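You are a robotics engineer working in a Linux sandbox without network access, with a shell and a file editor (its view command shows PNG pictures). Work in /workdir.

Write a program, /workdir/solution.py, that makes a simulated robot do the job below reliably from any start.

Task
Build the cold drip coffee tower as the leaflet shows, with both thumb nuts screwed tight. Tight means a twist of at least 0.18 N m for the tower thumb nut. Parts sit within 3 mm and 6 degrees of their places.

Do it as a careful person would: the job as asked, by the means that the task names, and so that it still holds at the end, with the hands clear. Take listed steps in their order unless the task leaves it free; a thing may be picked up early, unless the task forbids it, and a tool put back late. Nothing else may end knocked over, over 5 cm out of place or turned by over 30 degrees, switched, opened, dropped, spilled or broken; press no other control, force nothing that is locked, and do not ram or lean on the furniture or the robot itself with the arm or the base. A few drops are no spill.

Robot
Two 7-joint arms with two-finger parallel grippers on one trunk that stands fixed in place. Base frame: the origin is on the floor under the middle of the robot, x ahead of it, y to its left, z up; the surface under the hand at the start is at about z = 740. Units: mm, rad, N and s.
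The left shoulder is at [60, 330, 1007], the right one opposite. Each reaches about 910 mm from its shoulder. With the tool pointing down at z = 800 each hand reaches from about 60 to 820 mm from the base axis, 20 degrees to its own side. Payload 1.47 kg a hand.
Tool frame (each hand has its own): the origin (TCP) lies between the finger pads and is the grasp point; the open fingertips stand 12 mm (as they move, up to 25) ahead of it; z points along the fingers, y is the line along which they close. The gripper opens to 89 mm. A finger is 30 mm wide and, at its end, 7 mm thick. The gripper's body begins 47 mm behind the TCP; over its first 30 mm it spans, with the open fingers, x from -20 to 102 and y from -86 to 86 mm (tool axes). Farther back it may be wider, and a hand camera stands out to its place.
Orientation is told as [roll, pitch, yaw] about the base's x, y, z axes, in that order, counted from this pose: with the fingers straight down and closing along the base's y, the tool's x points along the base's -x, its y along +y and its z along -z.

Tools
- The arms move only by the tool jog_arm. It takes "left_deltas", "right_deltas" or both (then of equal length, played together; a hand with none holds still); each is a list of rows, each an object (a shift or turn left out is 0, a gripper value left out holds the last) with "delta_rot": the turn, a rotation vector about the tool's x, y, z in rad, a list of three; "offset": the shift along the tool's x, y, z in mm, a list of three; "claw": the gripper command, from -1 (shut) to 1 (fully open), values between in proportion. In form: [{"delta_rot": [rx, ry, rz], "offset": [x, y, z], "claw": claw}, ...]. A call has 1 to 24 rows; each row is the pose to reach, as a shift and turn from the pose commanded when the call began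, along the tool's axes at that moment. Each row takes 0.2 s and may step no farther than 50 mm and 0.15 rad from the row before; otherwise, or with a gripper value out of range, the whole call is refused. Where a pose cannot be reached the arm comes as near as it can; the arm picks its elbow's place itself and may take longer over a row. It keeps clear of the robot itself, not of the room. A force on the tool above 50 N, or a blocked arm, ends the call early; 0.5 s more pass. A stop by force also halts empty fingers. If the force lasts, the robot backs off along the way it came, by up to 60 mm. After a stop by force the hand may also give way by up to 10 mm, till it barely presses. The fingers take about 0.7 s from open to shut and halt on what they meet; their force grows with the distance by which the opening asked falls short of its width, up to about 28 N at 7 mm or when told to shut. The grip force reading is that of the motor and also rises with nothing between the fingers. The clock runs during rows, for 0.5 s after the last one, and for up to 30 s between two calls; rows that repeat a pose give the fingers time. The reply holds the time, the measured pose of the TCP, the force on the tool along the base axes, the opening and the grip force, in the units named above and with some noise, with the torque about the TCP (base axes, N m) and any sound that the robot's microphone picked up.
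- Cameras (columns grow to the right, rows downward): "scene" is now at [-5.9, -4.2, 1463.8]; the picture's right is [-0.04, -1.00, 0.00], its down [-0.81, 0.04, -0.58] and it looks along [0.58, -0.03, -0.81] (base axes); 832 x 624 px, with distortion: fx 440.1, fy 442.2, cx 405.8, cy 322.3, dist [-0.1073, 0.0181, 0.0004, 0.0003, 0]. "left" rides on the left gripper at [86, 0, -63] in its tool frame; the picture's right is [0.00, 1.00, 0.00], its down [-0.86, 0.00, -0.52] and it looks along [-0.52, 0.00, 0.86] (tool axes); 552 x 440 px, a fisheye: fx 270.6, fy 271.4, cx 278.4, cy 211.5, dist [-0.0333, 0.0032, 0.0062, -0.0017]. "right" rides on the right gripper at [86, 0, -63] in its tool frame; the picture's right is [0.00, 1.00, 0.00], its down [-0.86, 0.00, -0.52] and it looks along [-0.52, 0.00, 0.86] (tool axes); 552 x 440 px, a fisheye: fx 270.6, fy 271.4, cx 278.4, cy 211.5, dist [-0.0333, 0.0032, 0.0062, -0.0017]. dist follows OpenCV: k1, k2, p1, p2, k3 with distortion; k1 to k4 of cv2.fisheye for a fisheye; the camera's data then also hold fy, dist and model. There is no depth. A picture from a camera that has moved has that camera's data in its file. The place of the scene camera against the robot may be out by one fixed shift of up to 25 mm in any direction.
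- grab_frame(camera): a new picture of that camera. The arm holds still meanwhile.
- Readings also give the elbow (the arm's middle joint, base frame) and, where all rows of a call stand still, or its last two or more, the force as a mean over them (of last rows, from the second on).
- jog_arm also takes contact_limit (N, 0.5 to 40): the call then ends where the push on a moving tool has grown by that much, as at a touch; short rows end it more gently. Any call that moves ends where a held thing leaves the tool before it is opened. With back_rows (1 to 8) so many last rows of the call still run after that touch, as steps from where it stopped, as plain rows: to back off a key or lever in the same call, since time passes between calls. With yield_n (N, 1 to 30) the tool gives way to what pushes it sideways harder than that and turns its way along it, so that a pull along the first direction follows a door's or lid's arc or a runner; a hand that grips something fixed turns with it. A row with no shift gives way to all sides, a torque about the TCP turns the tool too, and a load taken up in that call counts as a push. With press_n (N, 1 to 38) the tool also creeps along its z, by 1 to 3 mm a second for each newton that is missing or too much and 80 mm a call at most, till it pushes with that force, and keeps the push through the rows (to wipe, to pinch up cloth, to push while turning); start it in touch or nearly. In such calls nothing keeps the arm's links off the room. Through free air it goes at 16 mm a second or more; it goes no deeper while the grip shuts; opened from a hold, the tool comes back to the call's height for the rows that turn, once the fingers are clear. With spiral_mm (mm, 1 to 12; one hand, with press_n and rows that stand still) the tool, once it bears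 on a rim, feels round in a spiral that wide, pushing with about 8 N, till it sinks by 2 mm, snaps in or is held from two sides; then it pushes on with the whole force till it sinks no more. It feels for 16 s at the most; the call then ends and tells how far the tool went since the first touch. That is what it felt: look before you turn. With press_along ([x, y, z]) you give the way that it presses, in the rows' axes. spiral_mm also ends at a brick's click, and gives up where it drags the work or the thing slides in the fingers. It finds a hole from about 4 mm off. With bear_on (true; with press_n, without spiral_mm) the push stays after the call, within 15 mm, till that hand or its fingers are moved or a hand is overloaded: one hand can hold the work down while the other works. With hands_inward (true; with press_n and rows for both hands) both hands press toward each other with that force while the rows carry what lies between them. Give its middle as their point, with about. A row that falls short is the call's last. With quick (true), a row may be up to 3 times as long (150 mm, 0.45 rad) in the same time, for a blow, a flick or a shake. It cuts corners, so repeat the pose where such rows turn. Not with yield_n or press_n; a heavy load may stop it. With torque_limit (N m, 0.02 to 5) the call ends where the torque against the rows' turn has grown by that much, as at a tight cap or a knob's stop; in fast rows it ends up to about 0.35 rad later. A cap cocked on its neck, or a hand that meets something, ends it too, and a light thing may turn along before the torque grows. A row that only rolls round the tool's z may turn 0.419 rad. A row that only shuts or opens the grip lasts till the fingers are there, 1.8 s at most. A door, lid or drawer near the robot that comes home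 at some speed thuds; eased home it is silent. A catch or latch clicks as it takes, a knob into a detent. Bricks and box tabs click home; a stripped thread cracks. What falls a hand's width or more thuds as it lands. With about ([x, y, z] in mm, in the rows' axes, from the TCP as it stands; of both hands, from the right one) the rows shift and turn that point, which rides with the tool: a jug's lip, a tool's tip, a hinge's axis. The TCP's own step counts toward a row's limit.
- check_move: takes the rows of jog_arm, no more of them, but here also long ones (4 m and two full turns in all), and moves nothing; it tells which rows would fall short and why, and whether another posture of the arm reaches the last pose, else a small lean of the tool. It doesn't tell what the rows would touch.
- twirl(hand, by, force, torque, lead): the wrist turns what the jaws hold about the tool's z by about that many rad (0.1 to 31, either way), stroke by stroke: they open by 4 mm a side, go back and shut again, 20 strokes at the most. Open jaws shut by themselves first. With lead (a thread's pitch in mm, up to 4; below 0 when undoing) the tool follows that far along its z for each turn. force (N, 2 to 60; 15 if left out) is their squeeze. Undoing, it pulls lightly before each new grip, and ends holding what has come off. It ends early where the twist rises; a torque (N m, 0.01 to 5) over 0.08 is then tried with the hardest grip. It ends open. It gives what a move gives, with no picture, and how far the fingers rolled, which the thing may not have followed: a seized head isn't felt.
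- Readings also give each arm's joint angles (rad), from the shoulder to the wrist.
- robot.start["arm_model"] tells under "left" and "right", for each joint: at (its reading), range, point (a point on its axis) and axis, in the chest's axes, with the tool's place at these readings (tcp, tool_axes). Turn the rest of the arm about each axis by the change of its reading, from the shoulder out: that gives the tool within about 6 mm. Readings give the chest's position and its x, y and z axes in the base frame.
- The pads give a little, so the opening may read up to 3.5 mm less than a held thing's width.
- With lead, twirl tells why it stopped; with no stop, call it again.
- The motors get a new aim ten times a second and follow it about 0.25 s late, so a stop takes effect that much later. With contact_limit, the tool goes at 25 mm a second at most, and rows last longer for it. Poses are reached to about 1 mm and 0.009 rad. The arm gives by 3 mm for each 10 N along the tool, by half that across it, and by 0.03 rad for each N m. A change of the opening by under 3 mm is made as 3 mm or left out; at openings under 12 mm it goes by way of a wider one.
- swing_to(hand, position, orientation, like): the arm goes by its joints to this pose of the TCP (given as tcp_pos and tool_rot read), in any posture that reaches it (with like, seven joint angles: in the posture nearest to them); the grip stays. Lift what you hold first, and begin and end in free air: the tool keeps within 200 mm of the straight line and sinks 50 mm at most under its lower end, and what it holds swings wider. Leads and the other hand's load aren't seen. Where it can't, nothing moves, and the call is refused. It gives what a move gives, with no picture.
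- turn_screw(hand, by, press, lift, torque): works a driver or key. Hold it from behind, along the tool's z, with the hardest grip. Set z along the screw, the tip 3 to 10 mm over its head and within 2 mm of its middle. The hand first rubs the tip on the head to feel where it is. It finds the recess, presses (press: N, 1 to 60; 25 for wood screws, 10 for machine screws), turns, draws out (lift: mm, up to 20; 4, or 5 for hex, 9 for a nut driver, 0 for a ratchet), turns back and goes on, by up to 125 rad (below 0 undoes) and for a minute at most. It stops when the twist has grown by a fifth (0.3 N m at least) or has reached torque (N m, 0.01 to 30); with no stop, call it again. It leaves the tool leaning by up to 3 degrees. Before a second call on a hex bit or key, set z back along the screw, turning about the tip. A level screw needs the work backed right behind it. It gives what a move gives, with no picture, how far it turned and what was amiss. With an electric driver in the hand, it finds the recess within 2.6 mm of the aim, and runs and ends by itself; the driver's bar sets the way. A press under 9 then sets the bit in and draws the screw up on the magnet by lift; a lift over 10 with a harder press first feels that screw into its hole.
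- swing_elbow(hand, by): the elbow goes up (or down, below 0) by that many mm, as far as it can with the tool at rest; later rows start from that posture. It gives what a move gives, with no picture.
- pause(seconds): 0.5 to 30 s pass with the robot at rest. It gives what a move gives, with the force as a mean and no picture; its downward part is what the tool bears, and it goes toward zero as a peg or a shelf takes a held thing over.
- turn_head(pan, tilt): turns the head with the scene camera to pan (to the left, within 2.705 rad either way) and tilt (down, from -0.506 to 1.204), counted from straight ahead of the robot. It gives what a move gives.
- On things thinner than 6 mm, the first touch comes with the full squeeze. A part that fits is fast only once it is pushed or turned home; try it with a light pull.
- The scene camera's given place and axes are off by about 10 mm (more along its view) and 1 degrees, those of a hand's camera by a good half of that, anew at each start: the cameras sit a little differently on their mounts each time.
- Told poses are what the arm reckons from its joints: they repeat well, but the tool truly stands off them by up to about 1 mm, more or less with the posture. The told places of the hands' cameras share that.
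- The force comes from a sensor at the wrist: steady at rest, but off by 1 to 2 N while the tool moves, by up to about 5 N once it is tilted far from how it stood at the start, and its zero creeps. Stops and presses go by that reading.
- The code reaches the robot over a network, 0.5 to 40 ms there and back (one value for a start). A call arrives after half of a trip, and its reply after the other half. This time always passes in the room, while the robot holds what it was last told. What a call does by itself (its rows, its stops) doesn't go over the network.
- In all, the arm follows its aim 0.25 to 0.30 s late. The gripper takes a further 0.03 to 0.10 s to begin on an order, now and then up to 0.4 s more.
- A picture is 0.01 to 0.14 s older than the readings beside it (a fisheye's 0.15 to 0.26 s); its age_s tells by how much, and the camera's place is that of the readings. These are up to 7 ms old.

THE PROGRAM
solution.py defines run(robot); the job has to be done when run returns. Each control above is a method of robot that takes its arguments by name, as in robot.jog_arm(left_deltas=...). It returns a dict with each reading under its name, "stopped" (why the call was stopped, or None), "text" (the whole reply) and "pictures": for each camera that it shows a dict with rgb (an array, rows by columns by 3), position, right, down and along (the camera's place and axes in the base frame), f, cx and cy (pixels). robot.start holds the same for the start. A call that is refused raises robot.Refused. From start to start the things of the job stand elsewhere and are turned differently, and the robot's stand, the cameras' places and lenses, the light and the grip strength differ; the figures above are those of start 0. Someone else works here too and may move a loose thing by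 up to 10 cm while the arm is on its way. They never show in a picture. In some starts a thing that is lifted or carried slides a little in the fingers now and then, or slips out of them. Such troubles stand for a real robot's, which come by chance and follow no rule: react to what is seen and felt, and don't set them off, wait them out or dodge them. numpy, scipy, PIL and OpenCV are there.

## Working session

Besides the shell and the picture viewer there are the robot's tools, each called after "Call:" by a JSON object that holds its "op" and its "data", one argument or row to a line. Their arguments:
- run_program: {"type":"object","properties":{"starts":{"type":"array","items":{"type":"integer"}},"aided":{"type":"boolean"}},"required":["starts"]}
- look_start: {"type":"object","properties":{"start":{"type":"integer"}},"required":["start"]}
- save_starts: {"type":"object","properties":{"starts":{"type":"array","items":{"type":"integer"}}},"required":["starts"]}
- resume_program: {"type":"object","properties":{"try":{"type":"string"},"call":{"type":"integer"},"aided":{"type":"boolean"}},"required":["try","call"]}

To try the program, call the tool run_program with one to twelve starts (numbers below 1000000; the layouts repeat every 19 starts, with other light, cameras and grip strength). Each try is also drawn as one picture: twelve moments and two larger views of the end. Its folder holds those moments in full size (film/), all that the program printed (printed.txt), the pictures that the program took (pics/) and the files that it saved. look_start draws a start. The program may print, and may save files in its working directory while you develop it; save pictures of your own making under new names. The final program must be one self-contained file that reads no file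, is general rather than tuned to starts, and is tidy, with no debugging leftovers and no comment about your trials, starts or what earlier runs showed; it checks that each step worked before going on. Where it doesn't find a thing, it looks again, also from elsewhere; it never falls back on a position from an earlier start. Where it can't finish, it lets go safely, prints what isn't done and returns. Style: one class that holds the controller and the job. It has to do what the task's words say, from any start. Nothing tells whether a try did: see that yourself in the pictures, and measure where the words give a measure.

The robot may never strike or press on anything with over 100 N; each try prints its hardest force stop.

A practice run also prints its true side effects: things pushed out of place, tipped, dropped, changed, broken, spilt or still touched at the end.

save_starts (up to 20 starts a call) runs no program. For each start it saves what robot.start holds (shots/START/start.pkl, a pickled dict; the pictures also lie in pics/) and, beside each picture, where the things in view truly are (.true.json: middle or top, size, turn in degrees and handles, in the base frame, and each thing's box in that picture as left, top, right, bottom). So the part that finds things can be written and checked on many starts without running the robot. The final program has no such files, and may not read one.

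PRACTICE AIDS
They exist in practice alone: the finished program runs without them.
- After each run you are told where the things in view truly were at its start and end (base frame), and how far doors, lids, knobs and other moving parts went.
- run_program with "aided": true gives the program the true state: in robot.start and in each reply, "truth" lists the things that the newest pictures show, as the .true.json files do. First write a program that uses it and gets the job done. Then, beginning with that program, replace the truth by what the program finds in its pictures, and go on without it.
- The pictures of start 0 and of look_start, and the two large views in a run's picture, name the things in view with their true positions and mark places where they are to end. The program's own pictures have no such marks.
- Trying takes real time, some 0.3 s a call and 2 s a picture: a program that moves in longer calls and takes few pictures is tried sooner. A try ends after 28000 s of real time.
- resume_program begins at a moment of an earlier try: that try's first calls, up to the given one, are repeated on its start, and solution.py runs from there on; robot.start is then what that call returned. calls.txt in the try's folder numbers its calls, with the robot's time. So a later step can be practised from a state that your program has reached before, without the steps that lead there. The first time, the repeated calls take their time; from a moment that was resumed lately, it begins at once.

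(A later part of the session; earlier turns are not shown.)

```bash
cd /workdir; cat src/00_head.py src/10_geom.py src/20_camera.py
```

```text
"""Builds the cold drip coffee tower in the order of its leaflet.

The hand cameras are calibrated on a survey of the table. Every part is then found by its colour
and outline, gripped in a way that suits both its spot and its seat, measured in the hand, and
lowered into the seat under a force limit. Units: mm, rad, N.
"""
import heapq
import itertools

import cv2
import numpy as np
from scipy import ndimage
from scipy.optimize import least_squares
from scipy.spatial.transform import Rotation

Record = type("Record", (), {"__init__": lambda self, **fields: vars(self).update(fields)})
UP = np.array([0.0, 0.0, 1.0])
SIDE = {"left": 1, "right": -1}
TOOL_DOWN = np.diag([-1.0, 1.0, -1.0])
CAMERA_PLACE = np.array([86.1, 0.0, -62.7])
CAMERA_AXES = Rotation.from_matrix([[0, 1, 0], [-0.8553, 0, -0.5182], [-0.5182, 0, 0.8553]]).as_matrix()
AREA = np.array([[200.0, -760.0], [960.0, 700.0]])
VOXEL, LAYERS = 4.0, 26
CLUTTER_LOW, CLUTTER_STEP = np.array([460.0, -840.0, 20.0]), 10.0
ROD_X, ROD_TOP, SLAB = 66.0, 204.0, 22.0


def cylinder(radius, z0, z1, x=0.0):
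    """A solid as centre, half sizes and a flag for being round."""
    return [x, 0.0, (z0 + z1) / 2, radius, radius, (z1 - z0) / 2, 1.0]


def box(x0, x1, y0, y1, z0, z1):
    return [(x0 + x1) / 2, (y0 + y1) / 2, (z0 + z1) / 2, abs(x1 - x0) / 2, abs(y1 - y0) / 2, abs(z1 - z0) / 2, 0.0]


def shape(colour, count, solids, holes=(), rests=(), band=None, plug=0.0):
    """A kind of thing, with its origin under its middle.

    holes: rims as (x, z, radius). rests: tilts in degrees, besides upright, at which it can lie.
    band: radius and heights of the wall that the fingers take. plug: how deep it enters its seat.
    """
    solids = np.array(solids)
    return Record(colour=colour, count=count, solids=solids, holes=holes, rests=rests, band=band, plug=plug,
                  height=(solids[:, 2] + solids[:, 5]).max(), radius=np.hypot(solids[:, 3], solids[:, 4] * (1 - solids[:, 6])).max())


SHAPES = {
    "base": shape("slate", 1, [box(-95, 95, -50, 50, 0, SLAB)] + [cylinder(3.9, SLAB, ROD_TOP, x) for x in (-ROD_X, ROD_X)],
                  [(0, SLAB, 28)]),
    "plate": shape("red", 2, [box(-85, 85, -26, 26, 0, 10)], [(-ROD_X, 10, 4.7), (0, 10, 15.5), (ROD_X, 10, 4.7)], band=(26, 0, 10)),
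    "block": shape("table", 1, [box(-100, 100, -30, 30, 0, 22)], [(-65, 22, 6), (0, 22, 10.5)]),
    "rack": shape("table", 1, [box(-115, 115, -30, 30, 0, 12)] + [cylinder(4, 12, 32, x) for x in (-90, -30, 30, 90)]),
    "flask": shape("blue", 1, [cylinder(10, 0, 12), cylinder(27, 12, 62)], [(0, 62, 25)], (35, 72, 90, 180), (27, 12, 62), 12),
    "funnel": shape("white", 1, [cylinder(24, 0, 6), cylinder(27, 6, 15)], [], (180,), (27, 6, 15), 6),
    "spreader": shape("black", 1, [cylinder(19, 0, 6), cylinder(24, 6, 16)], [], (180,), (24, 6, 16), 6),
    "basket": shape("steel", 1, [cylinder(21, 0, 27), cylinder(24, 27, 37)], [(0, 37, 20)], (83, 180), (24, 27, 37), 27),
    "beaker": shape("glass", 1, [cylinder(27, 0, 55)], [(0, 55, 25)], (90,), (27, 0, 55), 6),
    "nozzle": shape("brass", 1, [cylinder(3.3, 0, 9), cylinder(14.5, 9, 18), cylinder(19, 18, 33)], [(0, 33, 11)],
                    (40, 64, 90, 180), (19, 18, 33), 9),
    "nut": shape("brass", 2, [cylinder(12.8, 0, 14)], [(0, 14, 4.6)], (90,), (13, 0, 14)),
    "cup": shape("amber", 1, [cylinder(14.5, 0, 8), cylinder(24, 8, 42)], [(0, 42, 22)], (40, 90, 180), (24, 8, 42), 8),
    "lid": shape("red", 1, [cylinder(24, 0, 6), cylinder(27, 6, 12.5), cylinder(8, 12.5, 27)], [], (143, 180), (8, 12.5, 27), 6),
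    "post": shape("red", 4, [cylinder(9.8, 0, 75)], [(0, 0, 4.6), (0, 75, 4.6)], (90,), (10, 0, 75)),
}
REVERSIBLE = ("plate", "post", "nut")

# Colours as (log red/green, log green/blue, log green) less those of the table top.
# Each entry is a stretch from one such colour to another, and the spread around it.
COLOURS = {
    "table": [((-0.02, -0.10, 0.12), (0.07, 0.17, -0.55), (0.018, 0.035, 0.10))],
    "red": [((0.13, -0.21, -0.45), (0.45, -0.03, -1.00), (0.05, 0.06, 0.20)),
            ((0.30, 0.15, -0.80), (0.54, 0.17, -1.55), (0.07, 0.08, 0.22))],
    "brass": [((0.02, 0.58, 0.05), (0.30, 1.30, -0.90), (0.07, 0.17, 0.28))],
    "amber": [((0.09, 0.11, -0.13), (0.27, 0.46, -0.46), (0.025, 0.06, 0.08)),
              ((0.02, -0.12, 0.03), (0.09, 0.10, -0.13), (0.015, 0.04, 0.07))],
    "blue": [((-0.24, -0.35, -0.05), (-0.48, -0.58, -0.50), (0.06, 0.08, 0.16))],
    "glass": [((-0.08, -0.11, 0.02), (-0.19, -0.20, -0.10), (0.017, 0.04, 0.08))],
    "white": [((-0.11, -0.21, 0.17), (-0.125, -0.26, 0.34), (0.015, 0.03, 0.07))],
    "steel": [((-0.13, -0.27, 0.10), (-0.12, -0.23, -0.60), (0.02, 0.04, 0.10))],
    "slate": [((-0.17, -0.32, -0.40), (-0.16, -0.28, -0.70), (0.017, 0.035, 0.10))],
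    "black": [((-0.15, -0.30, -0.80), (-0.14, -0.28, -1.25), (0.022, 0.04, 0.12))],
}
# From log red, green and blue to brightness and two hues, weighted so that shading counts less than colour.
CONTRAST = np.float32([[40, 270, 135], [40, -270, 135], [40, 0, -270]])
COLOUR_INDEX = {name: i for i, name in enumerate(COLOURS)}


# The steps of the leaflet after the base: part, height of its foot above the table, and places along the base.
STEPS = (("beaker", 16, (0,)), ("funnel", 65, (0,)), ("post", 22, (-ROD_X, ROD_X)), ("plate", 97, (0,)),
         ("cup", 99, (0,)), ("basket", 114, (0,)), ("spreader", 145, (0,)), ("post", 107, (-ROD_X, ROD_X)),
         ("plate", 182, (0,)), ("nut", 192, (-ROD_X, ROD_X)), ("nozzle", 174, (0,)), ("flask", 195, (0,)), ("lid", 251, (0,)))
ON_RODS = ("post", "plate", "nut")
THREAD_PITCH, THREAD_LENGTH, NUT_TORQUE = 1.25, 7.0, 0.25

# Poses of the tool are x, y, z, yaw, tilt and roll. These are the left hand's, with z above the table.
PARK = (300, 400, 360, np.pi, 0, 0)
SURVEY = [(x, y, 320, np.pi + yaw, tilt, 0) for x, y, yaw, tilt in (
    (360, 470, 0, -0.25), (590, 470, 0, -0.45), (480, 300, 1.5, 0), (620, 150, 0, -0.45),
    (470, 200, -1.5, -0.1), (450, 300, -2.7, -0.1), (450, 250, -1.2, -0.5), (360, 120, 0, -0.25))]
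FULLY_OPEN, LONGEST_STRETCH = 89.0, 640.0
HOVER, GAP, RELEASE, TOUCH = 70.0, 22.0, 10.0, 4.5
NUT_REACH, TRAIL, SEATED = 662.0, 124.0, 0.35
SURVEY_SHIFTS = ((0, 0, 0, 0, 0, 0), (-40, 60, -50, 0.5, 0.2, 0), (20, -50, -70, -0.5, -0.1, 0))
PECKS = [(r * np.cos(a), r * np.sin(a)) for r, n in ((1.1, 6), (2.2, 11)) for a in np.arange(n) * 2 * np.pi / n]


class Trouble(Exception):
    """A step did not work out as planned."""


class ColdDripTower:
    """The controller and the job."""

    def __init__(self, robot):
        self.robot = robot
        self.reading = robot.start
        self.arms = {hand: self.arm_model(robot.start["arm_model"][hand], robot.start["chest position"]) for hand in SIDE}
        self.mount = {hand: np.zeros(6) for hand in SIDE}
        self.table = 740.0
        self.top = self.clutter = self.load = None
        self.features = np.zeros((0, 3))
        self.things, self.tower, self.doubted = [], [], []
        self.stencils, self.skins = {}, {}
        self.tight = 0

    # ------------------------------------------------------------------ solids

    @staticmethod
    def turn(vector):
        return Rotation.from_rotvec(vector).as_matrix()

    @classmethod
    def least_turn(cls, a, b):
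        """The least turn that takes the direction a to the direction b."""
        axis = np.cross(a, b)
        return cls.turn(axis * np.arctan2(np.linalg.norm(axis), np.dot(a, b)) / (np.linalg.norm(axis) + 1e-12))

    @staticmethod
    def thing(kind, p, R):
        return Record(kind=kind, solids=SHAPES[kind].solids, p=np.array(p, float), R=np.array(R, float), score=0.0)

    @classmethod
    def copy(cls, thing):
        return cls.thing(thing.kind, thing.p, thing.R)

    @classmethod
    def flipped(cls, thing):
        """A copy of a thing, turned end over end in its place."""
        return cls.thing(thing.kind, 2 * cls.middle(thing) - thing.p, thing.R * [-1, 1, -1])

    @staticmethod
    def yaw(thing):
        return np.arctan2(thing.R[1, 0], thing.R[0, 0])

    @staticmethod
    def middle(thing):
        return thing.p + thing.R[:, 2] * SHAPES[thing.kind].height / 2

    @staticmethod
    def fingertip(opening):
        """How far the fingertips stand ahead of the TCP."""
        return np.sqrt(55 ** 2 - (opening / 2 - 8.1) ** 2) - 29.2

    @classmethod
    def gripper(cls, opening):
        """The hand as boxes in the tool frame."""
        tip, gap = cls.fingertip(opening), opening / 2
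        solids = [box(-24, 33, -53, 53, -80, -47), box(-34, 37, -52, 52, -150, -80), box(-40, 40, -42, 52, -200, -150),
                  box(-58, -34, -17, 17, -121, -83), box(75, 111, -14, 14, -99, -66)]
        solids += [box(x, x + 10, -7, 7, z - 18, z) for x, z in zip((37, 47, 57, 67), (-108, -102, -95, -89))]
        for s in (-1, 1):
            solids += [box(-15, 15, s * gap, s * (gap + 7), tip - 10, tip),
                       box(-15, 15, s * gap, s * (gap + 13), tip - 44, tip - 10),
                       box(-16, 16, s * min(gap, 16 + 0.3 * gap), s * (gap + 19), -47, tip - 43),
                       box(-8, 8, s * (gap + 10), s * (gap + 32), tip - 70, tip - 54),
                       box(-8, 8, s * (gap + 10), s * (gap + 45), tip - 95, tip - 68)]
        return np.array(solids)

    @staticmethod
    def gather(bodies):
        """Centres, axes, half sizes and roundness of all solids of these bodies, in the base frame."""
        if not bodies:
            return np.zeros((0, 3)), np.zeros((0, 3, 3)), np.zeros((0, 3)), np.zeros(0, bool)
        solids = np.vstack([b.solids for b in bodies])
        return (np.vstack([b.solids[:, :3] @ b.R.T + b.p for b in bodies]),
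                np.vstack([np.broadcast_to(b.R, (len(b.solids), 3, 3)) for b in bodies]), solids[:, 3:6], solids[:, 6] > 0)

    @classmethod
    def distance(cls, points, bodies, beyond=60.0):
        """Signed distance of points from the nearest of the bodies, capped at beyond."""
        flat = points.reshape(-1, 3)
        best = np.full(len(flat), beyond)
        low, high = flat.min(0), flat.max(0)
        for centre, axes, half, is_round in zip(*cls.gather(bodies)):
            extent = np.abs(axes) @ half + beyond
            if (centre + extent < low).any() or (centre - extent > high).any():
                continue
            near = np.flatnonzero((np.abs(flat - centre) < extent).all(1))
            q = np.abs((flat[near] - centre) @ axes)
            q = np.c_[np.hypot(q[:, 0], q[:, 1]), q[:, 2]] - half[1:] if is_round else q - half
            best[near] = np.minimum(best[near], np.linalg.norm(np.maximum(q, 0), axis=1) + np.minimum(q.max(1), 0))
        return best.reshape(points.shape[:-1])

    @classmethod
    def hidden(cls, eye, points, bodies, grow):
        """Which points lie behind one of the bodies, each grown by that much, as seen from the eye."""
        centre, axes, half, is_round = cls.gather(bodies)
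        if not len(points) or not len(centre):
            return np.zeros(len(points), bool)
        ray = points.mean(0) - eye
        along = np.clip((centre - eye) @ ray / (ray @ ray), 0, 1)
        spread = np.linalg.norm(points - points.mean(0), axis=1).max() + abs(grow)
        near = np.linalg.norm(eye + along[:, None] * ray - centre, axis=1) < np.linalg.norm(half, axis=1) + spread
        axes, half, is_round = axes[near], half[near, None] + grow, is_round[near, None]
        o = (eye - centre[near])[:, None] @ axes
        d = (points - eye) @ axes + 1e-9
        first, second = (-half - o) / d, (half - o) / d
        enter, leave = np.minimum(first, second).max(2), np.maximum(first, second).min(2)
        a, b = (d[..., :2] ** 2).sum(2), (o * d)[..., :2].sum(2)
        root = np.sqrt(np.maximum(b * b - a * ((o[..., :2] ** 2).sum(2) - half[..., 0] ** 2), 0))
        enter = np.where(is_round, np.maximum(enter, (-b - root) / a), enter)
        leave = np.where(is_round, np.minimum(leave, (-b + root) / a), leave)
        return ((enter < leave) & (enter < 1) & (leave > 0)).any(0)

    @classmethod
    def skin(cls, solids, step):
        """Points about that far apart on the surfaces of solids."""
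        points = []
        for *centre, hx, hy, hz, is_round in solids:
            x, y, z = (np.linspace(-h, h, int(np.ceil(2 * h / step)) + 1) for h in (hx, hy, hz))
            if is_round:
                angle = np.linspace(0, 2 * np.pi, max(8, int(2 * np.pi * hx / step)), endpoint=False)
                grid = np.array([(hx * np.cos(a), hx * np.sin(a), h) for a in angle for h in z])
            else:
                grid = np.array(list(itertools.product(x, y, z)))
                grid = grid[np.isclose(np.abs(grid), [hx, hy, hz]).any(1)]
            points.append(grid + centre)
        points = np.vstack(points)
        return points[cls.distance(points, [Record(solids=solids, p=np.zeros(3), R=np.eye(3))]) > -1]

    @classmethod
    def outline(cls, thing, eye, step):
        """Points and tangents along those edges and flanks of a thing that it shows to the eye."""
        local = thing.R.T @ (eye - thing.p)
        lines, rims = [], list(SHAPES[thing.kind].holes)
        for *centre, hx, hy, hz, is_round in thing.solids:
            centre, half = np.array(centre), np.array([hx, hy, hz])
            if is_round:
                if hx > 4:
                    rims += [(centre[0], centre[2] + s * hz, hx) for s in (-1, 1)]
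                x, y = local[:2] - centre[:2]
                if np.hypot(x, y) > 1.2 * hx:
                    for a in np.arctan2(y, x) + np.array([-1, 1]) * np.arccos(hx / np.hypot(x, y)):
                        lines.append((centre + [hx * np.cos(a), hx * np.sin(a), 0], UP, hz))
            else:
                for axis, s, t in itertools.product(range(3), (-1, 1), (-1, 1)):
                    lines.append((centre + half * np.roll([0, s, t], axis), np.eye(3)[axis], half[axis]))
        points, tangents = [], []
        for centre, direction, half in lines:
            n = max(1, int(2 * half / step))
            points.append(centre + np.outer((np.arange(n) + 0.5) / n * 2 - 1, direction) * max(half - 1.5, 0))
            tangents.append(np.tile(direction, (n, 1)))
        for x, z, radius in rims:
            a = np.linspace(0, 2 * np.pi, max(12, int(2 * np.pi * radius / step)), endpoint=False)
            points.append(np.c_[x + radius * np.cos(a), radius * np.sin(a), np.full(len(a), z)])
            tangents.append(np.c_[-np.sin(a), np.cos(a), 0 * a])
        points, tangents = np.vstack(points) @ thing.R.T + thing.p, np.vstack(tangents) @ thing.R.T
        shown = ~cls.hidden(eye, points, [thing], -0.2)
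        return points[shown], tangents[shown]

    # ------------------------------------------------------------------ cameras

    def view(self, hand, picture, opening):
        """A hand camera's picture with all that is needed to measure in it."""
        told = Rotation.from_matrix([picture["right"], picture["down"], picture["along"]]).as_matrix()
        tool = told.T @ CAMERA_AXES
        fingers = Record(solids=self.gripper(opening)[[0] + list(range(9, 19))], R=tool,
                         p=np.array(picture["position"]) - tool @ CAMERA_PLACE)
        view = Record(hand=hand, opening=opening, rgb=np.asarray(picture["rgb"], np.uint8), told=told, fingers=fingers,
                      told_eye=np.array(picture["position"], float), dist=picture["dist"], colours=None, carried=[],
                      focal=np.array([picture["f"], picture["fy"]]), centre=np.array([picture["cx"], picture["cy"]]))
        view.smooth = cv2.GaussianBlur(view.rgb.astype(np.float32), (0, 0), 0.6)
        view.grain = self.edge_field(cv2.GaussianBlur(np.log(view.smooth + 30) @ CONTRAST, (0, 0), 0.7), 3.0)
        self.aim(view, self.mount[hand])
        return view

    def aim(self, view, mount):
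        """Sets the camera's true place and axes: the told ones, corrected by how it sits on its mount."""
        view.eye = view.told_eye + view.told.T @ mount[3:]
        view.axes = self.turn(mount[:3]) @ view.told

    @staticmethod
    def lens(view, angle):
        k, a = view.dist, angle * angle
        return 1 + a * (k[0] + a * (k[1] + a * (k[2] + a * k[3])))

    def project(self, view, points):
        local = (points - view.eye.astype(points.dtype)) @ view.axes.T.astype(points.dtype)
        radius = np.hypot(local[..., 0], local[..., 1]) + 1e-6
        angle = np.minimum(np.arctan2(radius, local[..., 2]), 1.4)
        return local[..., :2] * (angle * self.lens(view, angle) / radius)[..., None] * view.focal + view.centre

    def rays(self, view, pixels):
        """Unit directions through pixels, in the camera's axes."""
        flat = (pixels - view.centre) / view.focal
        angle = radius = np.linalg.norm(flat, axis=-1, keepdims=True) + 1e-9
        for _ in range(6):
            angle = radius / self.lens(view, angle)
        return np.concatenate([flat * np.sin(angle) / radius, np.cos(angle)], -1)

    @staticmethod
    def sample(image, pixels):
        """The image's values at pixels given as rows by columns by two; zero outside it."""
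        pixels = pixels.astype(np.float32)
        if image.ndim == 2 or image.shape[2] <= 4:
            return cv2.remap(image, pixels, None, cv2.INTER_LINEAR)
        return np.dstack([cv2.remap(image[..., i:i + 4], pixels, None, cv2.INTER_LINEAR) for i in range(0, image.shape[2], 4)])

    @staticmethod
    def in_picture(view, pixels):
        size = np.array(view.rgb.shape[1::-1])
        return (pixels > 5).all(-1) & (pixels < size - 6).all(-1) & (np.linalg.norm(pixels - size / 2, axis=-1) < 0.485 * size[0])

    def free_pixels(self, view):
        """One where the picture shows the room, zero where it shows the hand or nothing."""
        rows, columns = view.rgb.shape[:2]
        pixels = np.stack(np.meshgrid(np.arange(1.5, columns, 4), np.arange(1.5, rows, 4)), -1)
        far = view.eye + 400 * self.rays(view, pixels).reshape(-1, 3) @ view.axes
        free = self.in_picture(view, pixels) & ~self.hidden(view.eye, far, [view.fingers], 4.0).reshape(pixels.shape[:2])
        return cv2.resize(free.astype(np.float32), (columns, rows), interpolation=cv2.INTER_NEAREST)

    @staticmethod
    def edge_field(image, faint):
        """Edge direction as a doubled angle's cosine and sine, fading to zero on edges weaker than faint."""
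        gx, gy = (cv2.Sobel(image, cv2.CV_32F, *order, scale=1 / 8) for order in ((1, 0), (0, 1)))
        xx, yy, xy = (gx * gx).sum(2), (gy * gy).sum(2), (gx * gy).sum(2)
        return np.dstack([xx - yy, 2 * xy]) / (xx + yy + faint ** 2)[..., None]

    def colours(self, view):
        """For each pixel the chance of each named colour, and a last channel for the pixel being usable, in 255ths."""
        if view.colours is None:
            log = np.log(view.smooth + 8)
            tone = np.dstack([log[..., 0] - log[..., 1], log[..., 1] - log[..., 2], log[..., 1]])
            free = self.free_pixels(view)
            x, y = np.meshgrid(np.arange(320, 760, 4.0), np.arange(-560, 460, 4.0))
            pixels = self.project(view, np.dstack([x, y, np.full_like(x, self.table)]))
            top = self.sample(tone, pixels)[self.sample(free, pixels) > 0.99]
            warm = top[(top[:, 0] > 0.03) & (top[:, 0] < 0.3) & (top[:, 1] > 0.13) & (top[:, 1] < 0.6)]
            tone -= np.median(warm if len(warm) > 100 else tone[free > 0], axis=0)
            chances = np.zeros(tone.shape[:2] + (len(COLOURS),), np.float32)
            for i, stretches in enumerate(COLOURS.values()):
                for start, end, spread in np.float32(stretches):
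                    span, offset = (end - start) / spread, (tone - start) / spread
                    offset -= np.clip(offset @ span / (span @ span), 0, 1)[..., None] * span
                    weight = 1 / (spread.prod() * (1 + np.linalg.norm(span) / 2.5))
                    chances[..., i] += weight * (1 + (offset ** 2).sum(2) / 8) ** -5.5
            chances *= (free / (chances.sum(2) + 0.3))[..., None]
            view.colours = np.uint8(255 * np.dstack([chances, free]) + 0.5)
        return view.colours

    def normals(self, view, points, tangents):
        """The pixels of edge points and the unit normals of the edge there."""
        pixels = self.project(view, points)
        along = self.project(view, points + 0.1 * tangents) - pixels
        return pixels, along[:, ::-1] * [1, -1] / (np.linalg.norm(along, axis=1, keepdims=True) + 1e-9)

    def find_edges(self, image, pixels, normals, reach):
        """How far along its normal each pixel has an edge, and how much that edge is to be trusted."""
        steps = np.arange(-reach - 1, reach + 1.01, 0.5)
        line = pixels[:, None] + steps[:, None] * normals[:, None]
        beside = (normals[:, ::-1] * [1, -1])[:, None]
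        profile = sum(self.sample(image, line + s * beside) for s in (-1, 0, 1)) / 3
        slope = np.linalg.norm(profile[:, 2:] - profile[:, :-2], axis=2)
        before, here, after, steps = slope[:, :-2], slope[:, 1:-1], slope[:, 2:], steps[2:-2]
        merit = ((here >= before) & (here > after)) * here / (here + 12) * np.exp(-0.5 * (steps / reach) ** 2)
        pick = np.arange(len(pixels)), merit.argmax(1)
        before, here, after = before[pick], here[pick], after[pick]
        offset = steps[pick[1]] + np.clip(0.25 * (before - after) / np.minimum(before - 2 * here + after, -1e-6), -0.25, 0.25)
        return offset, (merit[pick] > 0) * here ** 2 / (here ** 2 + 6.0 ** 2)

    def calibrate(self, hand, views):
        """Finds how a camera sits on its mount from features that its views share and from the open fingertips."""
        sift, found = cv2.SIFT_create(1500, contrastThreshold=0.015), []
        for view in views:
            rows, columns = np.indices(view.rgb.shape[:2])
            mask = self.in_picture(view, np.dstack([columns, rows])) & ((rows < 225) | ((rows < 330) & (abs(columns - view.centre[0]) < 75)))
            keys, marks = sift.detectAndCompute(cv2.cvtColor(view.rgb, cv2.COLOR_RGB2GRAY), mask.astype(np.uint8))
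            found.append((self.rays(view, np.array([key.pt for key in keys]) - 0.25), marks))
        pairs = [(i, j, found[i][0][a.queryIdx], found[j][0][a.trainIdx])
                 for i, j in itertools.combinations(range(len(views)), 2)
                 for a, b in cv2.BFMatcher().knnMatch(found[i][1], found[j][1], k=2) if a.distance < 0.75 * b.distance]
        first, second, ray_a, ray_b = map(np.array, zip(*pairs))
        told_eyes, told = np.array([v.told_eye for v in views]), np.array([v.told for v in views])

        def mismatch(mount):
            eyes, axes = told_eyes + mount[3:] @ told, self.turn(mount[:3]) @ told
            a, b = (ray_a[:, None] @ axes[first])[:, 0], (ray_b[:, None] @ axes[second])[:, 0]
            between = eyes[second] - eyes[first]
            scale = np.sqrt((np.cross(a, between) ** 2 + np.cross(b, between) ** 2).sum(1))
            return np.r_[(np.cross(a, b) * between).sum(1) / scale * views[0].focal[0], mount[:3] / 0.03, mount[3:] / 15]

        def solve(errors, mount, scale):
            return least_squares(errors, mount, loss="cauchy", f_scale=scale, x_scale=[0.003] * 3 + [1] * 3).x

        mount = np.zeros(6)
        for scale in (4, 1.5, 0.5):
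            mount = solve(mismatch, mount, scale)

        view = views[0]
        still = np.median([v.smooth for v in views], axis=0)
        points, tangents = self.fingertip_edges(view.opening)
        points, tangents = points @ view.fingers.R.T + view.fingers.p, tangents @ view.fingers.R.T
        for reach in (9, 4, 2):
            self.aim(view, mount)
            pixels, normals = self.normals(view, points, tangents)
            offset, trust = self.find_edges(still, pixels, normals, reach)

            def with_fingers(trial):
                self.aim(view, trial)
                miss = trust * (((self.project(view, points) - pixels) * normals).sum(1) - offset)
                return np.r_[mismatch(trial), np.tile(miss / (reach / 2), 12)]

            mount = solve(with_fingers, mount, 0.5)
        self.mount[hand] = mount
        for view in views:
            self.aim(view, mount)
        eyes, axes = np.array([v.eye for v in views]), np.array([v.axes for v in views])
        a, b, between = (ray_a[:, None] @ axes[first])[:, 0], (ray_b[:, None] @ axes[second])[:, 0], eyes[second] - eyes[first]
        across = np.cross(a, b)
        depth = (np.cross(between, b) * across).sum(1) / ((across ** 2).sum(1) + 1e-9)
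        self.features = np.vstack([self.features, (eyes[first] + a * depth[:, None])[np.abs(mismatch(mount)[:-6]) < 1.5]])

    @classmethod
    def fingertip_edges(cls, opening):
        """Points and tangents, in the tool frame, along the outer edge and the end of each finger."""
        tip, gap = cls.fingertip(opening), opening / 2
        edges = []
        for s in (-1, 1):
            edges += [((15, s * (gap + 7.6), tip - z), (0, 0, 1)) for z in np.linspace(2, 8, 7)]
            edges += [((15, s * (gap + y), tip - 1.8), (0, 1, 0)) for y in np.linspace(3, 6, 7)]
        return np.array(edges).transpose(1, 0, 2)
```

```bash
cd /workdir; cat src/30_fit.py src/35_find.py
```

```text
    # ------------------------------------------------------------------ measuring things

    def seen_edges(self, view, things, others, step):
        """Those outline points of things that the picture should show, with their pixels and normals."""
        points, tangents = map(np.vstack, zip(*[self.outline(thing, view.eye, step) for thing in things]))
        keep = self.in_picture(view, self.project(view, points))
        keep[keep] = ~self.hidden(view.eye, points[keep], [view.fingers], 1.0)
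        keep[keep] = ~self.hidden(view.eye, points[keep], list(others) + view.carried + (things if len(things) > 1 else []), -0.3)
        return (points[keep], *self.normals(view, points[keep], tangents[keep]))

    def best_views(self, thing, views, count):
        """The views that show a thing largest and nearest their middle."""
        def worth(view):
            local = view.axes @ (self.middle(thing) - view.eye)
            pixel = self.project(view, self.middle(thing)[None])
            clear = self.in_picture(view, pixel)[0] and not self.hidden(view.eye, self.middle(thing)[None], [view.fingers], 0.0)[0]
            return clear * (0.5 + local[2] / np.linalg.norm(local)) / np.linalg.norm(local)
        return [view for view in sorted(views, key=worth, reverse=True)[:count] if worth(view) > 0]

    def alignment(self, view, pixels, normals):
        """From one where the picture's edges at rows of pixels have these normals, to minus one where they run across."""
        x, y = normals.T
        return (self.sample(view.grain, pixels) * np.c_[x * x - y * y, 2 * x * y]).sum(2)

    def support(self, things, views, others=()):
        """How well edges in the pictures follow the outlines of things, from zero to one, and on how many points."""
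        agreement = []
        for view in views:
            points, pixels, normals = self.seen_edges(view, things, others, 4.0)
            if len(points):
                offset, trust = self.find_edges(view.smooth, pixels, normals, 2)
                agreement.append(trust * np.exp(-offset ** 2 / 0.8) * (1 + self.alignment(view, pixels[None], normals)[0]) / 2)
        count = sum(map(len, agreement))
        return (np.concatenate(agreement).mean() if count else 0.0), count

    def fit(self, things, views, spread, reaches, others=(), frame=np.eye(3)):
        """Moves things as one body until their outlines lie on edges of the pictures.

        spread: how far they are likely to be off, as a turn and a shift along the axes of frame.
        reaches: how many pixels away edges are looked for in each round.
        """
        total, stiffness = np.zeros(6), np.diag(1 / np.square(spread))
        for reach in reaches:
            pivot, slopes, offsets, trusts = self.middle(things[0]), [], [], []
            for view in views:
                points, pixels, normals = self.seen_edges(view, things, others, 3.0 if reach < 3 else 5.0)
                if len(points):
                    offset, trust = self.find_edges(view.smooth, pixels, normals, reach)
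                    push = np.stack([((self.project(view, points + 0.1 * axis) - pixels) * normals).sum(1) / 0.1 for axis in frame.T], 1)
                    slopes.append(np.c_[np.cross((points - pivot) @ frame, push), push])
                    offsets.append(offset)
                    trusts.append(trust)
            if not slopes:
                return
            slopes, offsets, trusts, step = np.vstack(slopes), np.concatenate(offsets), np.concatenate(trusts), np.zeros(6)
            for scale in np.array([1.0, 0.5, 0.3, 0.3]) * reach:
                weighted = slopes.T * trusts / (1 + ((offsets - slopes @ step) / scale) ** 2) / scale ** 2 / 4
                step = np.linalg.solve(weighted @ slopes + stiffness, weighted @ offsets - stiffness @ total)
            total += step
            turn = self.turn(frame @ step[:3])
            for thing in things:
                thing.p, thing.R = turn @ (thing.p - pivot) + pivot + frame @ step[3:], turn @ thing.R

    # ------------------------------------------------------------------ finding things

    def colour_volume(self, views, images, layers):
        """For each voxel over the table, the share of the views that show each colour of their images there."""
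        x, y = np.meshgrid(*[np.arange(a, b, VOXEL, dtype=np.float32) for a, b in zip(*AREA)], indexing="ij")
        volume = np.zeros((images[0].shape[2] - 1,) + x.shape + (layers,), np.float16)
        for layer in range(layers):
            grid = np.dstack([x, y, np.full_like(x, self.table + VOXEL * (layer + 0.5))])
            total = sum(self.sample(image, self.project(view, grid)) / np.float32(255) for view, image in zip(views, images))
            volume[..., layer] = np.moveaxis(total[..., :-1] / np.maximum(total[..., -1:], min(2.5, len(views))), 2, 0)
        return volume

    def silhouettes(self, view, things, grow):
        """One where things, each grown by that much, cover the picture."""
        covered = np.zeros(view.rgb.shape[:2], np.uint8)
        for thing in things:
            for solid in thing.solids + grow * np.array([0, 0, 0, 1, 1, 1, 0]):
                pixels = self.project(view, self.skin(solid[None], 12.0) @ thing.R.T + thing.p)
                cv2.fillConvexPoly(covered, cv2.convexHull(np.int32(pixels)), 1)
        return covered

    def rest_pose(self, kind, tilt, yaw):
        """A thing of that kind lying at that tilt on the plane z = 0, with its middle over the origin."""
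        thing = self.thing(kind, np.zeros(3), self.turn(UP * yaw) @ self.turn([0, np.radians(tilt), 0]))
        thing.p -= np.r_[self.middle(thing)[:2], self.lowest(thing)]
        return thing

    def lowest(self, thing):
        centre, axes, half, is_round = self.gather([thing])
        up = np.abs(axes[:, 2])
        sideways = np.where(is_round, np.hypot(up[:, 0], up[:, 1]) * half[:, 0], (up[:, :2] * half[:, :2]).sum(1))
        return (centre[:, 2] - sideways - up[:, 2] * half[:, 2]).min()

    def stencil(self, kind, tilt, yaw):
        """Voxels, counted from the spot that it rests on, inside a thing and in a shell around it."""
        if (kind, tilt, yaw) not in self.stencils:
            voxels = np.mgrid[-14:15, -14:15, 0:LAYERS].reshape(3, -1).T
            gap = self.distance((voxels + [0, 0, 0.5]) * VOXEL, [self.rest_pose(kind, tilt, yaw)])
            order = np.random.default_rng(0).permutation
            self.stencils[kind, tilt, yaw] = order(voxels[gap < -0.5])[:160], order(voxels[(gap > 3) & (gap < 9)])[:240]
        return self.stencils[kind, tilt, yaw]

    def floor(self, spots, but=None):
        """Height of what a part would stand on at these spots: the table, or a flat thing that lies on it."""
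        height = np.full(len(spots), self.table)
        for thing in self.things:
            *_, length, width, half_height, is_round = thing.solids[0]
            if not is_round and thing is not but and thing not in self.tower[1:]:
                local = (spots[:, :2] - thing.p[:2]) @ thing.R[:2, :2]
                height[(np.abs(local) < [length, width]).all(1)] = self.table + 2 * half_height
        return height

    def edge_scores(self, thing, shifts, views):
        """How well the edges of the views follow a thing's outline when it is moved by each of the shifts."""
        total, count = np.zeros(len(shifts)), 30
        for view in views:
            points, pixels, normals = self.seen_edges(view, [thing], [], 7.0)
            if len(points):
                total += self.alignment(view, self.project(view, np.float32(points + shifts[:, None])), normals).sum(1)
                count += len(points)
        return total / count

    def round_guesses(self, kind, tilts, views, volume, lift=0.0):
        """Poses at which a round part matches a patch of its colour and the edges around it."""
        shape, guesses = SHAPES[kind], []
        volume = np.pad(np.float32(volume[COLOUR_INDEX[shape.colour]]), ((14, 14), (14, 14), (0, 6)))
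        stride, flat = np.array(volume.strides) // volume.itemsize, volume.ravel()
        patches, count = ndimage.label(ndimage.uniform_filter(volume, 3).max(2)[14:-14, 14:-14] > 0.3)
        for cells in (np.argwhere(patches == i + 1) for i in range(count)):
            spots = AREA[0] + cells * VOXEL
            cells, spots = cells[self.over_table(spots, 0)], spots[self.over_table(spots, 0)]
            spots = np.c_[spots, np.maximum(self.floor(spots), self.table + lift)]
            first = (cells + 14) @ stride[:2] + np.round((spots[:, 2] - self.table) / VOXEL).astype(int)
            for tilt in tilts if len(cells) > 4 else ():
                yaws = np.arange(0, np.pi if kind in REVERSIBLE else 2 * np.pi, np.pi / 18) if tilt % 180 else [0.0]
                scores = np.zeros((len(yaws), len(cells)))
                for yaw, score in zip(yaws, scores):
                    inside, shell = (flat[first[:, None] + voxels @ stride].mean(1) for voxels in self.stencil(kind, tilt, yaw))
                    likely = (inside > 0.3) & (inside > shell + 0.05)
                    if likely.any():
                        thing = self.rest_pose(kind, tilt, yaw)
                        thing.p += spots[likely].mean(0)
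                        shifts = spots[likely] - spots[likely].mean(0)
                        score[likely] = (inside - shell)[likely] / 2 + self.edge_scores(thing, shifts, self.best_views(thing, views, 7))
                for _ in range(shape.count):
                    i, j = np.unravel_index(scores.argmax(), scores.shape)
                    if scores[i, j] > 0.3:
                        guesses.append(self.rest_pose(kind, tilt, yaws[i]))
                        guesses[-1].p += spots[j]
                        guesses[-1].score = scores[i, j]
                        scores[:, np.linalg.norm(spots - spots[j], axis=1) < 20] = 0
        return sorted(guesses, key=lambda thing: -thing.score)[:2 * shape.count + len(tilts)]

    def flat_guesses(self, kind, views):
        """Poses at which the top face of an oblong thing matches edges and colour at its height."""
        shape = SHAPES[kind]
        length, width, half_height = shape.solids[0, 3:6]
        x, y = np.meshgrid(*[np.arange(a, b, 2, dtype=np.float32) for a, b in zip(*AREA)])
        grid = np.dstack([x, y, np.full_like(x, self.table + 2 * half_height)])
        total = np.zeros(x.shape + (4,), np.float32)
        for view in views:
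            pixels = self.project(view, grid)
            colour, free = self.sample(self.colours(view)[..., [COLOUR_INDEX[shape.colour], -1]], pixels).transpose(2, 0, 1) / 255
            edges = self.edge_field(cv2.GaussianBlur(self.sample(view.smooth, pixels), (0, 0), 0.8), 4.0)
            total += np.dstack([edges * free[..., None], colour, free])
        field = total[..., :3] / np.maximum(total[..., 3:], min(2.5, len(views)))
        u, v = np.meshgrid(*[np.arange(-124, 125, 2.0)] * 2)
        yaws, scores, guesses = np.zeros(x.shape), np.full(x.shape, -1.0), []
        for yaw in np.arange(0, np.pi, np.pi / 60):
            along, across = np.abs(u * np.cos(yaw) + v * np.sin(yaw)) - length, np.abs(v * np.cos(yaw) - u * np.sin(yaw)) - width
            ends, sides = (np.abs(along) < 1.5) & (across < -2), (np.abs(across) < 1.5) & (along < -2)
            rim, face = ends / ends.sum() * 0.3 - sides / sides.sum() * 0.7, np.maximum(along, across) < 0
            kernels = rim * np.cos(2 * yaw), rim * np.sin(2 * yaw), 0.5 * face / face.sum()
            score = sum(cv2.filter2D(field[..., i], -1, kernels[i], borderType=cv2.BORDER_CONSTANT) for i in range(3))
            yaws[score > scores], scores = yaw, np.maximum(score, scores)
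        for _ in range(shape.count + 3):
            i = np.unravel_index(scores.argmax(), scores.shape)
            guesses.append(self.thing(kind, [x[i], y[i], self.table], self.turn(UP * yaws[i])))
            scores[np.hypot(x - x[i], y - y[i]) < 25] = -1
        return guesses

    def stray_guesses(self, kind, views):
        """Poses, at any lean and height, at which a part fills a patch of its colour that no known thing accounts for."""
        shape, guesses = SHAPES[kind], []
        alike = [thing for thing in self.things if SHAPES[thing.kind].colour == shape.colour]
        images = [self.colours(view)[..., [COLOUR_INDEX[shape.colour], -1]] * (1 - self.silhouettes(view, alike, 1.5))[..., None] for view in views]
        volume = np.float32(self.colour_volume(views, images, 72)[0])
        smooth = ndimage.uniform_filter(volume, 3)
        cells = np.argwhere(smooth > 0.15)
        spots = np.r_[AREA[0], self.table + VOXEL / 2] + cells * VOXEL
        ceiling = self.table + np.where(np.linalg.norm((spots - self.tower[0].p)[:, :2], axis=1) < 130, 300, 110)
        if len(cells):
            taken = (self.gap(spots + 20 * UP, [], 20.0) < 5) | (self.distance(spots, self.things, 10.0) < 4)
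            smooth[tuple(cells[taken | ~self.over_table(spots, 0) | (spots[:, 2] > ceiling)].T)] = 0
        for _ in range(3):
            peak = np.unravel_index(smooth.argmax(), smooth.shape)
            if smooth[peak] > 0.25:
                patches = ndimage.label(smooth > 0.65 * smooth[peak])[0]
                guesses += self.fillings(kind, volume, np.argwhere(patches == patches[peak]).mean(0))
                smooth[ndimage.binary_dilation(patches == patches[peak], iterations=6)] = 0
        for thing in guesses + guesses:
            self.loosen(thing, views)
        guesses = [thing for thing in sorted(guesses, key=lambda thing: -thing.score)[:40] if self.plausible(thing)][:3]
        return guesses + [self.flipped(thing) for thing in guesses]

    def fillings(self, kind, volume, cell):
        """Poses, climbed to from all sides, in which a part fills the colour volume around a cell."""
        shape, rng, poses = SHAPES[kind], np.random.default_rng(0), []
        cloud = rng.uniform(-1, 1, (20000, 3)) * (np.r_[shape.solids[:, 3:5].max(0), shape.height / 2] + 9)
        gap = self.distance(cloud, [self.thing(kind, -UP * shape.height / 2, np.eye(3))])
        cloud = np.vstack([cloud[gap < -0.5][:100], cloud[(gap > 3) & (gap < 9)][:100]]).T / VOXEL
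        stout = 1.4 < shape.height / shape.radius < 2.8
        for R in Rotation.random(40, rng).as_matrix():
            middle = cell
            for spread in np.outer(np.linspace(1, 0.1, 10), np.arange(60) > 0)[..., None]:
                turns = self.turn(rng.normal(0, 0.06 if stout else 0.4, (60, 3)) * spread) @ R
                middles = middle + rng.normal(0, 2, (60, 3)) * spread
                share = ndimage.map_coordinates(volume, (turns @ cloud + middles[..., None]).transpose(1, 0, 2), order=1)
                best = (share[:, :100].sum(1) - share[:, 100:].sum(1)).argmax()
                R, middle = turns[best], middles[best]
            poses.append(self.thing(kind, np.r_[AREA[0], self.table + VOXEL / 2] + middle * VOXEL - R[:, 2] * shape.height / 2, R))
        return poses

    def measure(self, thing, views, shift, reaches):
        """Fits a loose thing to the views, free to move as it can on its support. Gives its edges' support."""
        others, views = self.others(thing), self.best_views(thing, views, 7)
        tipped = np.hypot(*thing.R[:2, 2]) > 0.03
        frame = self.turn(UP * np.arctan2(thing.R[1, 2], thing.R[0, 2]))
        turn = 0.03 * shift if tipped or not thing.solids[0, 6] else 1e-4
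        self.fit([thing], views, [1e-4, 0.015 * shift if tipped else 1e-4, turn, shift, shift, 0.15 * shift], reaches, others, frame)
        return self.support([thing], views, others)[0]

    def loosen(self, thing, views):
        """Lets a thing take any lean and height where the views speak for it, as when it has fallen on another."""
        trial, others = self.copy(thing), self.others(thing)
        views = self.best_views(thing, views, 7)
        self.fit([trial], views, [0.15, 0.15, 0.1, 6, 6, 8], (7, 5, 4, 3, 2, 1.5), others)
        trial.score = self.support([trial], views, others)[0]
        if trial.score > thing.score + 0.05 and self.lowest(trial) > self.table - 4:
            thing.p, thing.R, thing.score = trial.p, trial.R, trial.score

    def parting(self, thing, others):
        """How near a thing comes to the others, up to 60 mm."""
        return self.distance(self.skin(thing.solids, 6.0) @ thing.R.T + thing.p, others).min()

    def plausible(self, thing):
        """Whether a thing would be borne by something, and neither reach well into a known one nor lie in the clutter."""
        def inside(a, b):
            points = self.skin(a.solids, 8.0) @ a.R.T + a.p
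            return (self.distance(np.vstack([points, (points + self.middle(a)) / 2]), [b], 10.0) < -2.5).mean() > 0.08
        near = [other for other in self.others(thing) if np.linalg.norm(other.p - thing.p) < 260]
        return ((self.lowest(thing) < self.table + 26 or self.parting(thing, near) < 4)
                and self.gap(self.middle(thing)[None] + 20 * UP, [], 20.0)[0] > 0
                and not any(inside(thing, other) or inside(other, thing) for other in near))

    def adopt(self, guesses, views, least):
        """Takes over, best first, the guesses at missing things whose edges have at least that support in the views."""
        for thing in guesses:
            thing.score = self.measure(thing, views, 4.0, (4, 3, 2))
            if self.tower:
                self.loosen(thing, views)
        for thing in sorted(guesses, key=lambda thing: -thing.score - 0.03 * (thing.R[2, 2] > 0.99) + 0.05 * (thing.R[2, 2] < -0.9)):
            if self.missing(thing.kind) and self.plausible(thing) and self.measure(thing, views, 2.0, (2, 1.5)) > least:
                self.things.append(thing)

    def find(self, views):
        """Adds to the known things those that are missing and that the views show."""
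        def missing(is_round):
            return [kind for kind, shape in SHAPES.items() if self.missing(kind) and shape.solids[0, 6] == is_round]

        def strays(kind):
            return self.stray_guesses(kind, views) if self.tower and SHAPES[kind].band else []

        volume = self.colour_volume(views, [self.colours(view) for view in views], LAYERS)
        if self.top is None:
            self.top = self.table_edges(np.float32(volume[COLOUR_INDEX["table"], :, :, 0]))
        self.adopt([thing for kind in missing(False) for thing in self.flat_guesses(kind, views) + strays(kind)], views, 0.38)
        if not self.tower:
            self.adopt([thing for kind in missing(True) for thing in self.round_guesses(kind, [0], views, volume)], views, 0.45)
        self.adopt([thing for kind in missing(True)
                    for thing in self.round_guesses(kind, (0,) + SHAPES[kind].rests, views, volume) + strays(kind)], views, 0.3)
        self.adopt([thing for kind in missing(True) for lift in (11, 22)
                    for thing in self.round_guesses(kind, [0], views, volume, lift)], views, 0.38)

    def map_clutter(self, views):
        """Maps what else stands on the table: the space around its foot that no clear sight line passes through."""
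        voxels = np.float32(CLUTTER_LOW + self.table * UP + CLUTTER_STEP * np.moveaxis(np.mgrid[:60, :168, :28], 0, -1))
        sights = np.zeros(voxels.shape[:3])
        for view in views:
            clear = (self.colours(view)[..., COLOUR_INDEX["table"]] > 100) | self.silhouettes(view, self.things, 4.0)
            clear = cv2.morphologyEx(clear, cv2.MORPH_OPEN, np.ones((7, 7))) * (self.colours(view)[..., -1] / np.float32(255))
            sights += self.sample(clear, self.project(view, voxels.reshape(len(voxels), -1, 3))).reshape(sights.shape)
        solid = sights < 0.8
        feet = solid[..., :2].all(2) & self.over_table(voxels[:, :, 0].reshape(-1, 3), 25).reshape(solid.shape[:2])
        solid &= (ndimage.distance_transform_edt(~ndimage.binary_opening(feet, np.ones((3, 3)))) * CLUTTER_STEP < 90)[..., None]
        solid &= ~self.before_leaflet(voxels)
        solid = np.pad(ndimage.binary_opening(solid, np.ones((2, 2, 2))), ((0, 0), (0, 0), (0, 8)))
        if solid.any():
            self.clutter = (ndimage.distance_transform_edt(~solid) - 0.5) * CLUTTER_STEP

    def before_leaflet(self, points):
        """Which points lie in front of the leaflet: the plane that holds most of the features above the table."""
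        marks = self.features[(np.abs(self.features - [750, 0, self.table + 170]) < [300, 700, 150]).all(1)]
        on_plane = np.zeros(len(marks), bool)
        for a, b, c in marks[np.random.default_rng(0).integers(len(marks), size=(300, 3))] if len(marks) else ():
            trial = np.cross(b - a, c - a)
            if abs(trial[0]) > 0.6 * np.linalg.norm(trial):
                trial /= -np.sign(trial[0]) * np.linalg.norm(trial)
                if (np.abs((marks - a) @ trial) < 4).sum() > on_plane.sum():
                    on_plane, origin, normal = np.abs((marks - a) @ trial) < 4, a, trial
        if on_plane.sum() < 60:
            return np.zeros(points.shape[:-1], bool)
        return ((points - origin) @ normal > 4) & (np.abs(points[..., 1] - np.median(marks[on_plane, 1])) < 340)

    @staticmethod
    def table_edges(share):
        """The left, near and right edge of the table as outward normal and offset: where its colour ends along a line."""
        share = ndimage.gaussian_filter(np.pad(share, 4), 1.0)
        spots = AREA[0] + VOXEL * (np.indices(share.shape).reshape(2, -1).T - 4)
        slopes, edges = np.stack(np.gradient(share), -1).reshape(-1, 2), []
        for side in np.pi / 2 * np.arange(1, 4):
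            lines = []
            for angle in side + np.linspace(-0.2, 0.2, 41):
                normal = np.array([np.cos(angle), np.sin(angle)])
                drops = np.bincount(np.int32((spots @ normal + 2000) / VOXEL + 0.5), -slopes @ normal)
                lines.append((drops.max(), *normal, 2000 - VOXEL * drops.argmax()))
            edges.append(max(lines)[1:])
        return np.array(edges)

    def over_table(self, spots, margin):
        """Which spots lie that far inside the edges of the table."""
        return (spots[:, :2] @ self.top[:, :2].T + self.top[:, 2]).max(1) < -margin

    def known(self, kind):
        return [thing for thing in self.things if thing.kind == kind]

    def others(self, *things):
        """The known things besides these and the load."""
        return [other for other in self.things if other not in things and not (self.load and other is self.load.thing)]

    def loose(self, kind=None):
        """The things, or those of one kind, that are neither held nor part of the tower."""
        return [thing for thing in self.others(*self.tower) if kind in (None, thing.kind)]

    def missing(self, kind):
        return SHAPES[kind].count - len(self.known(kind))
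```

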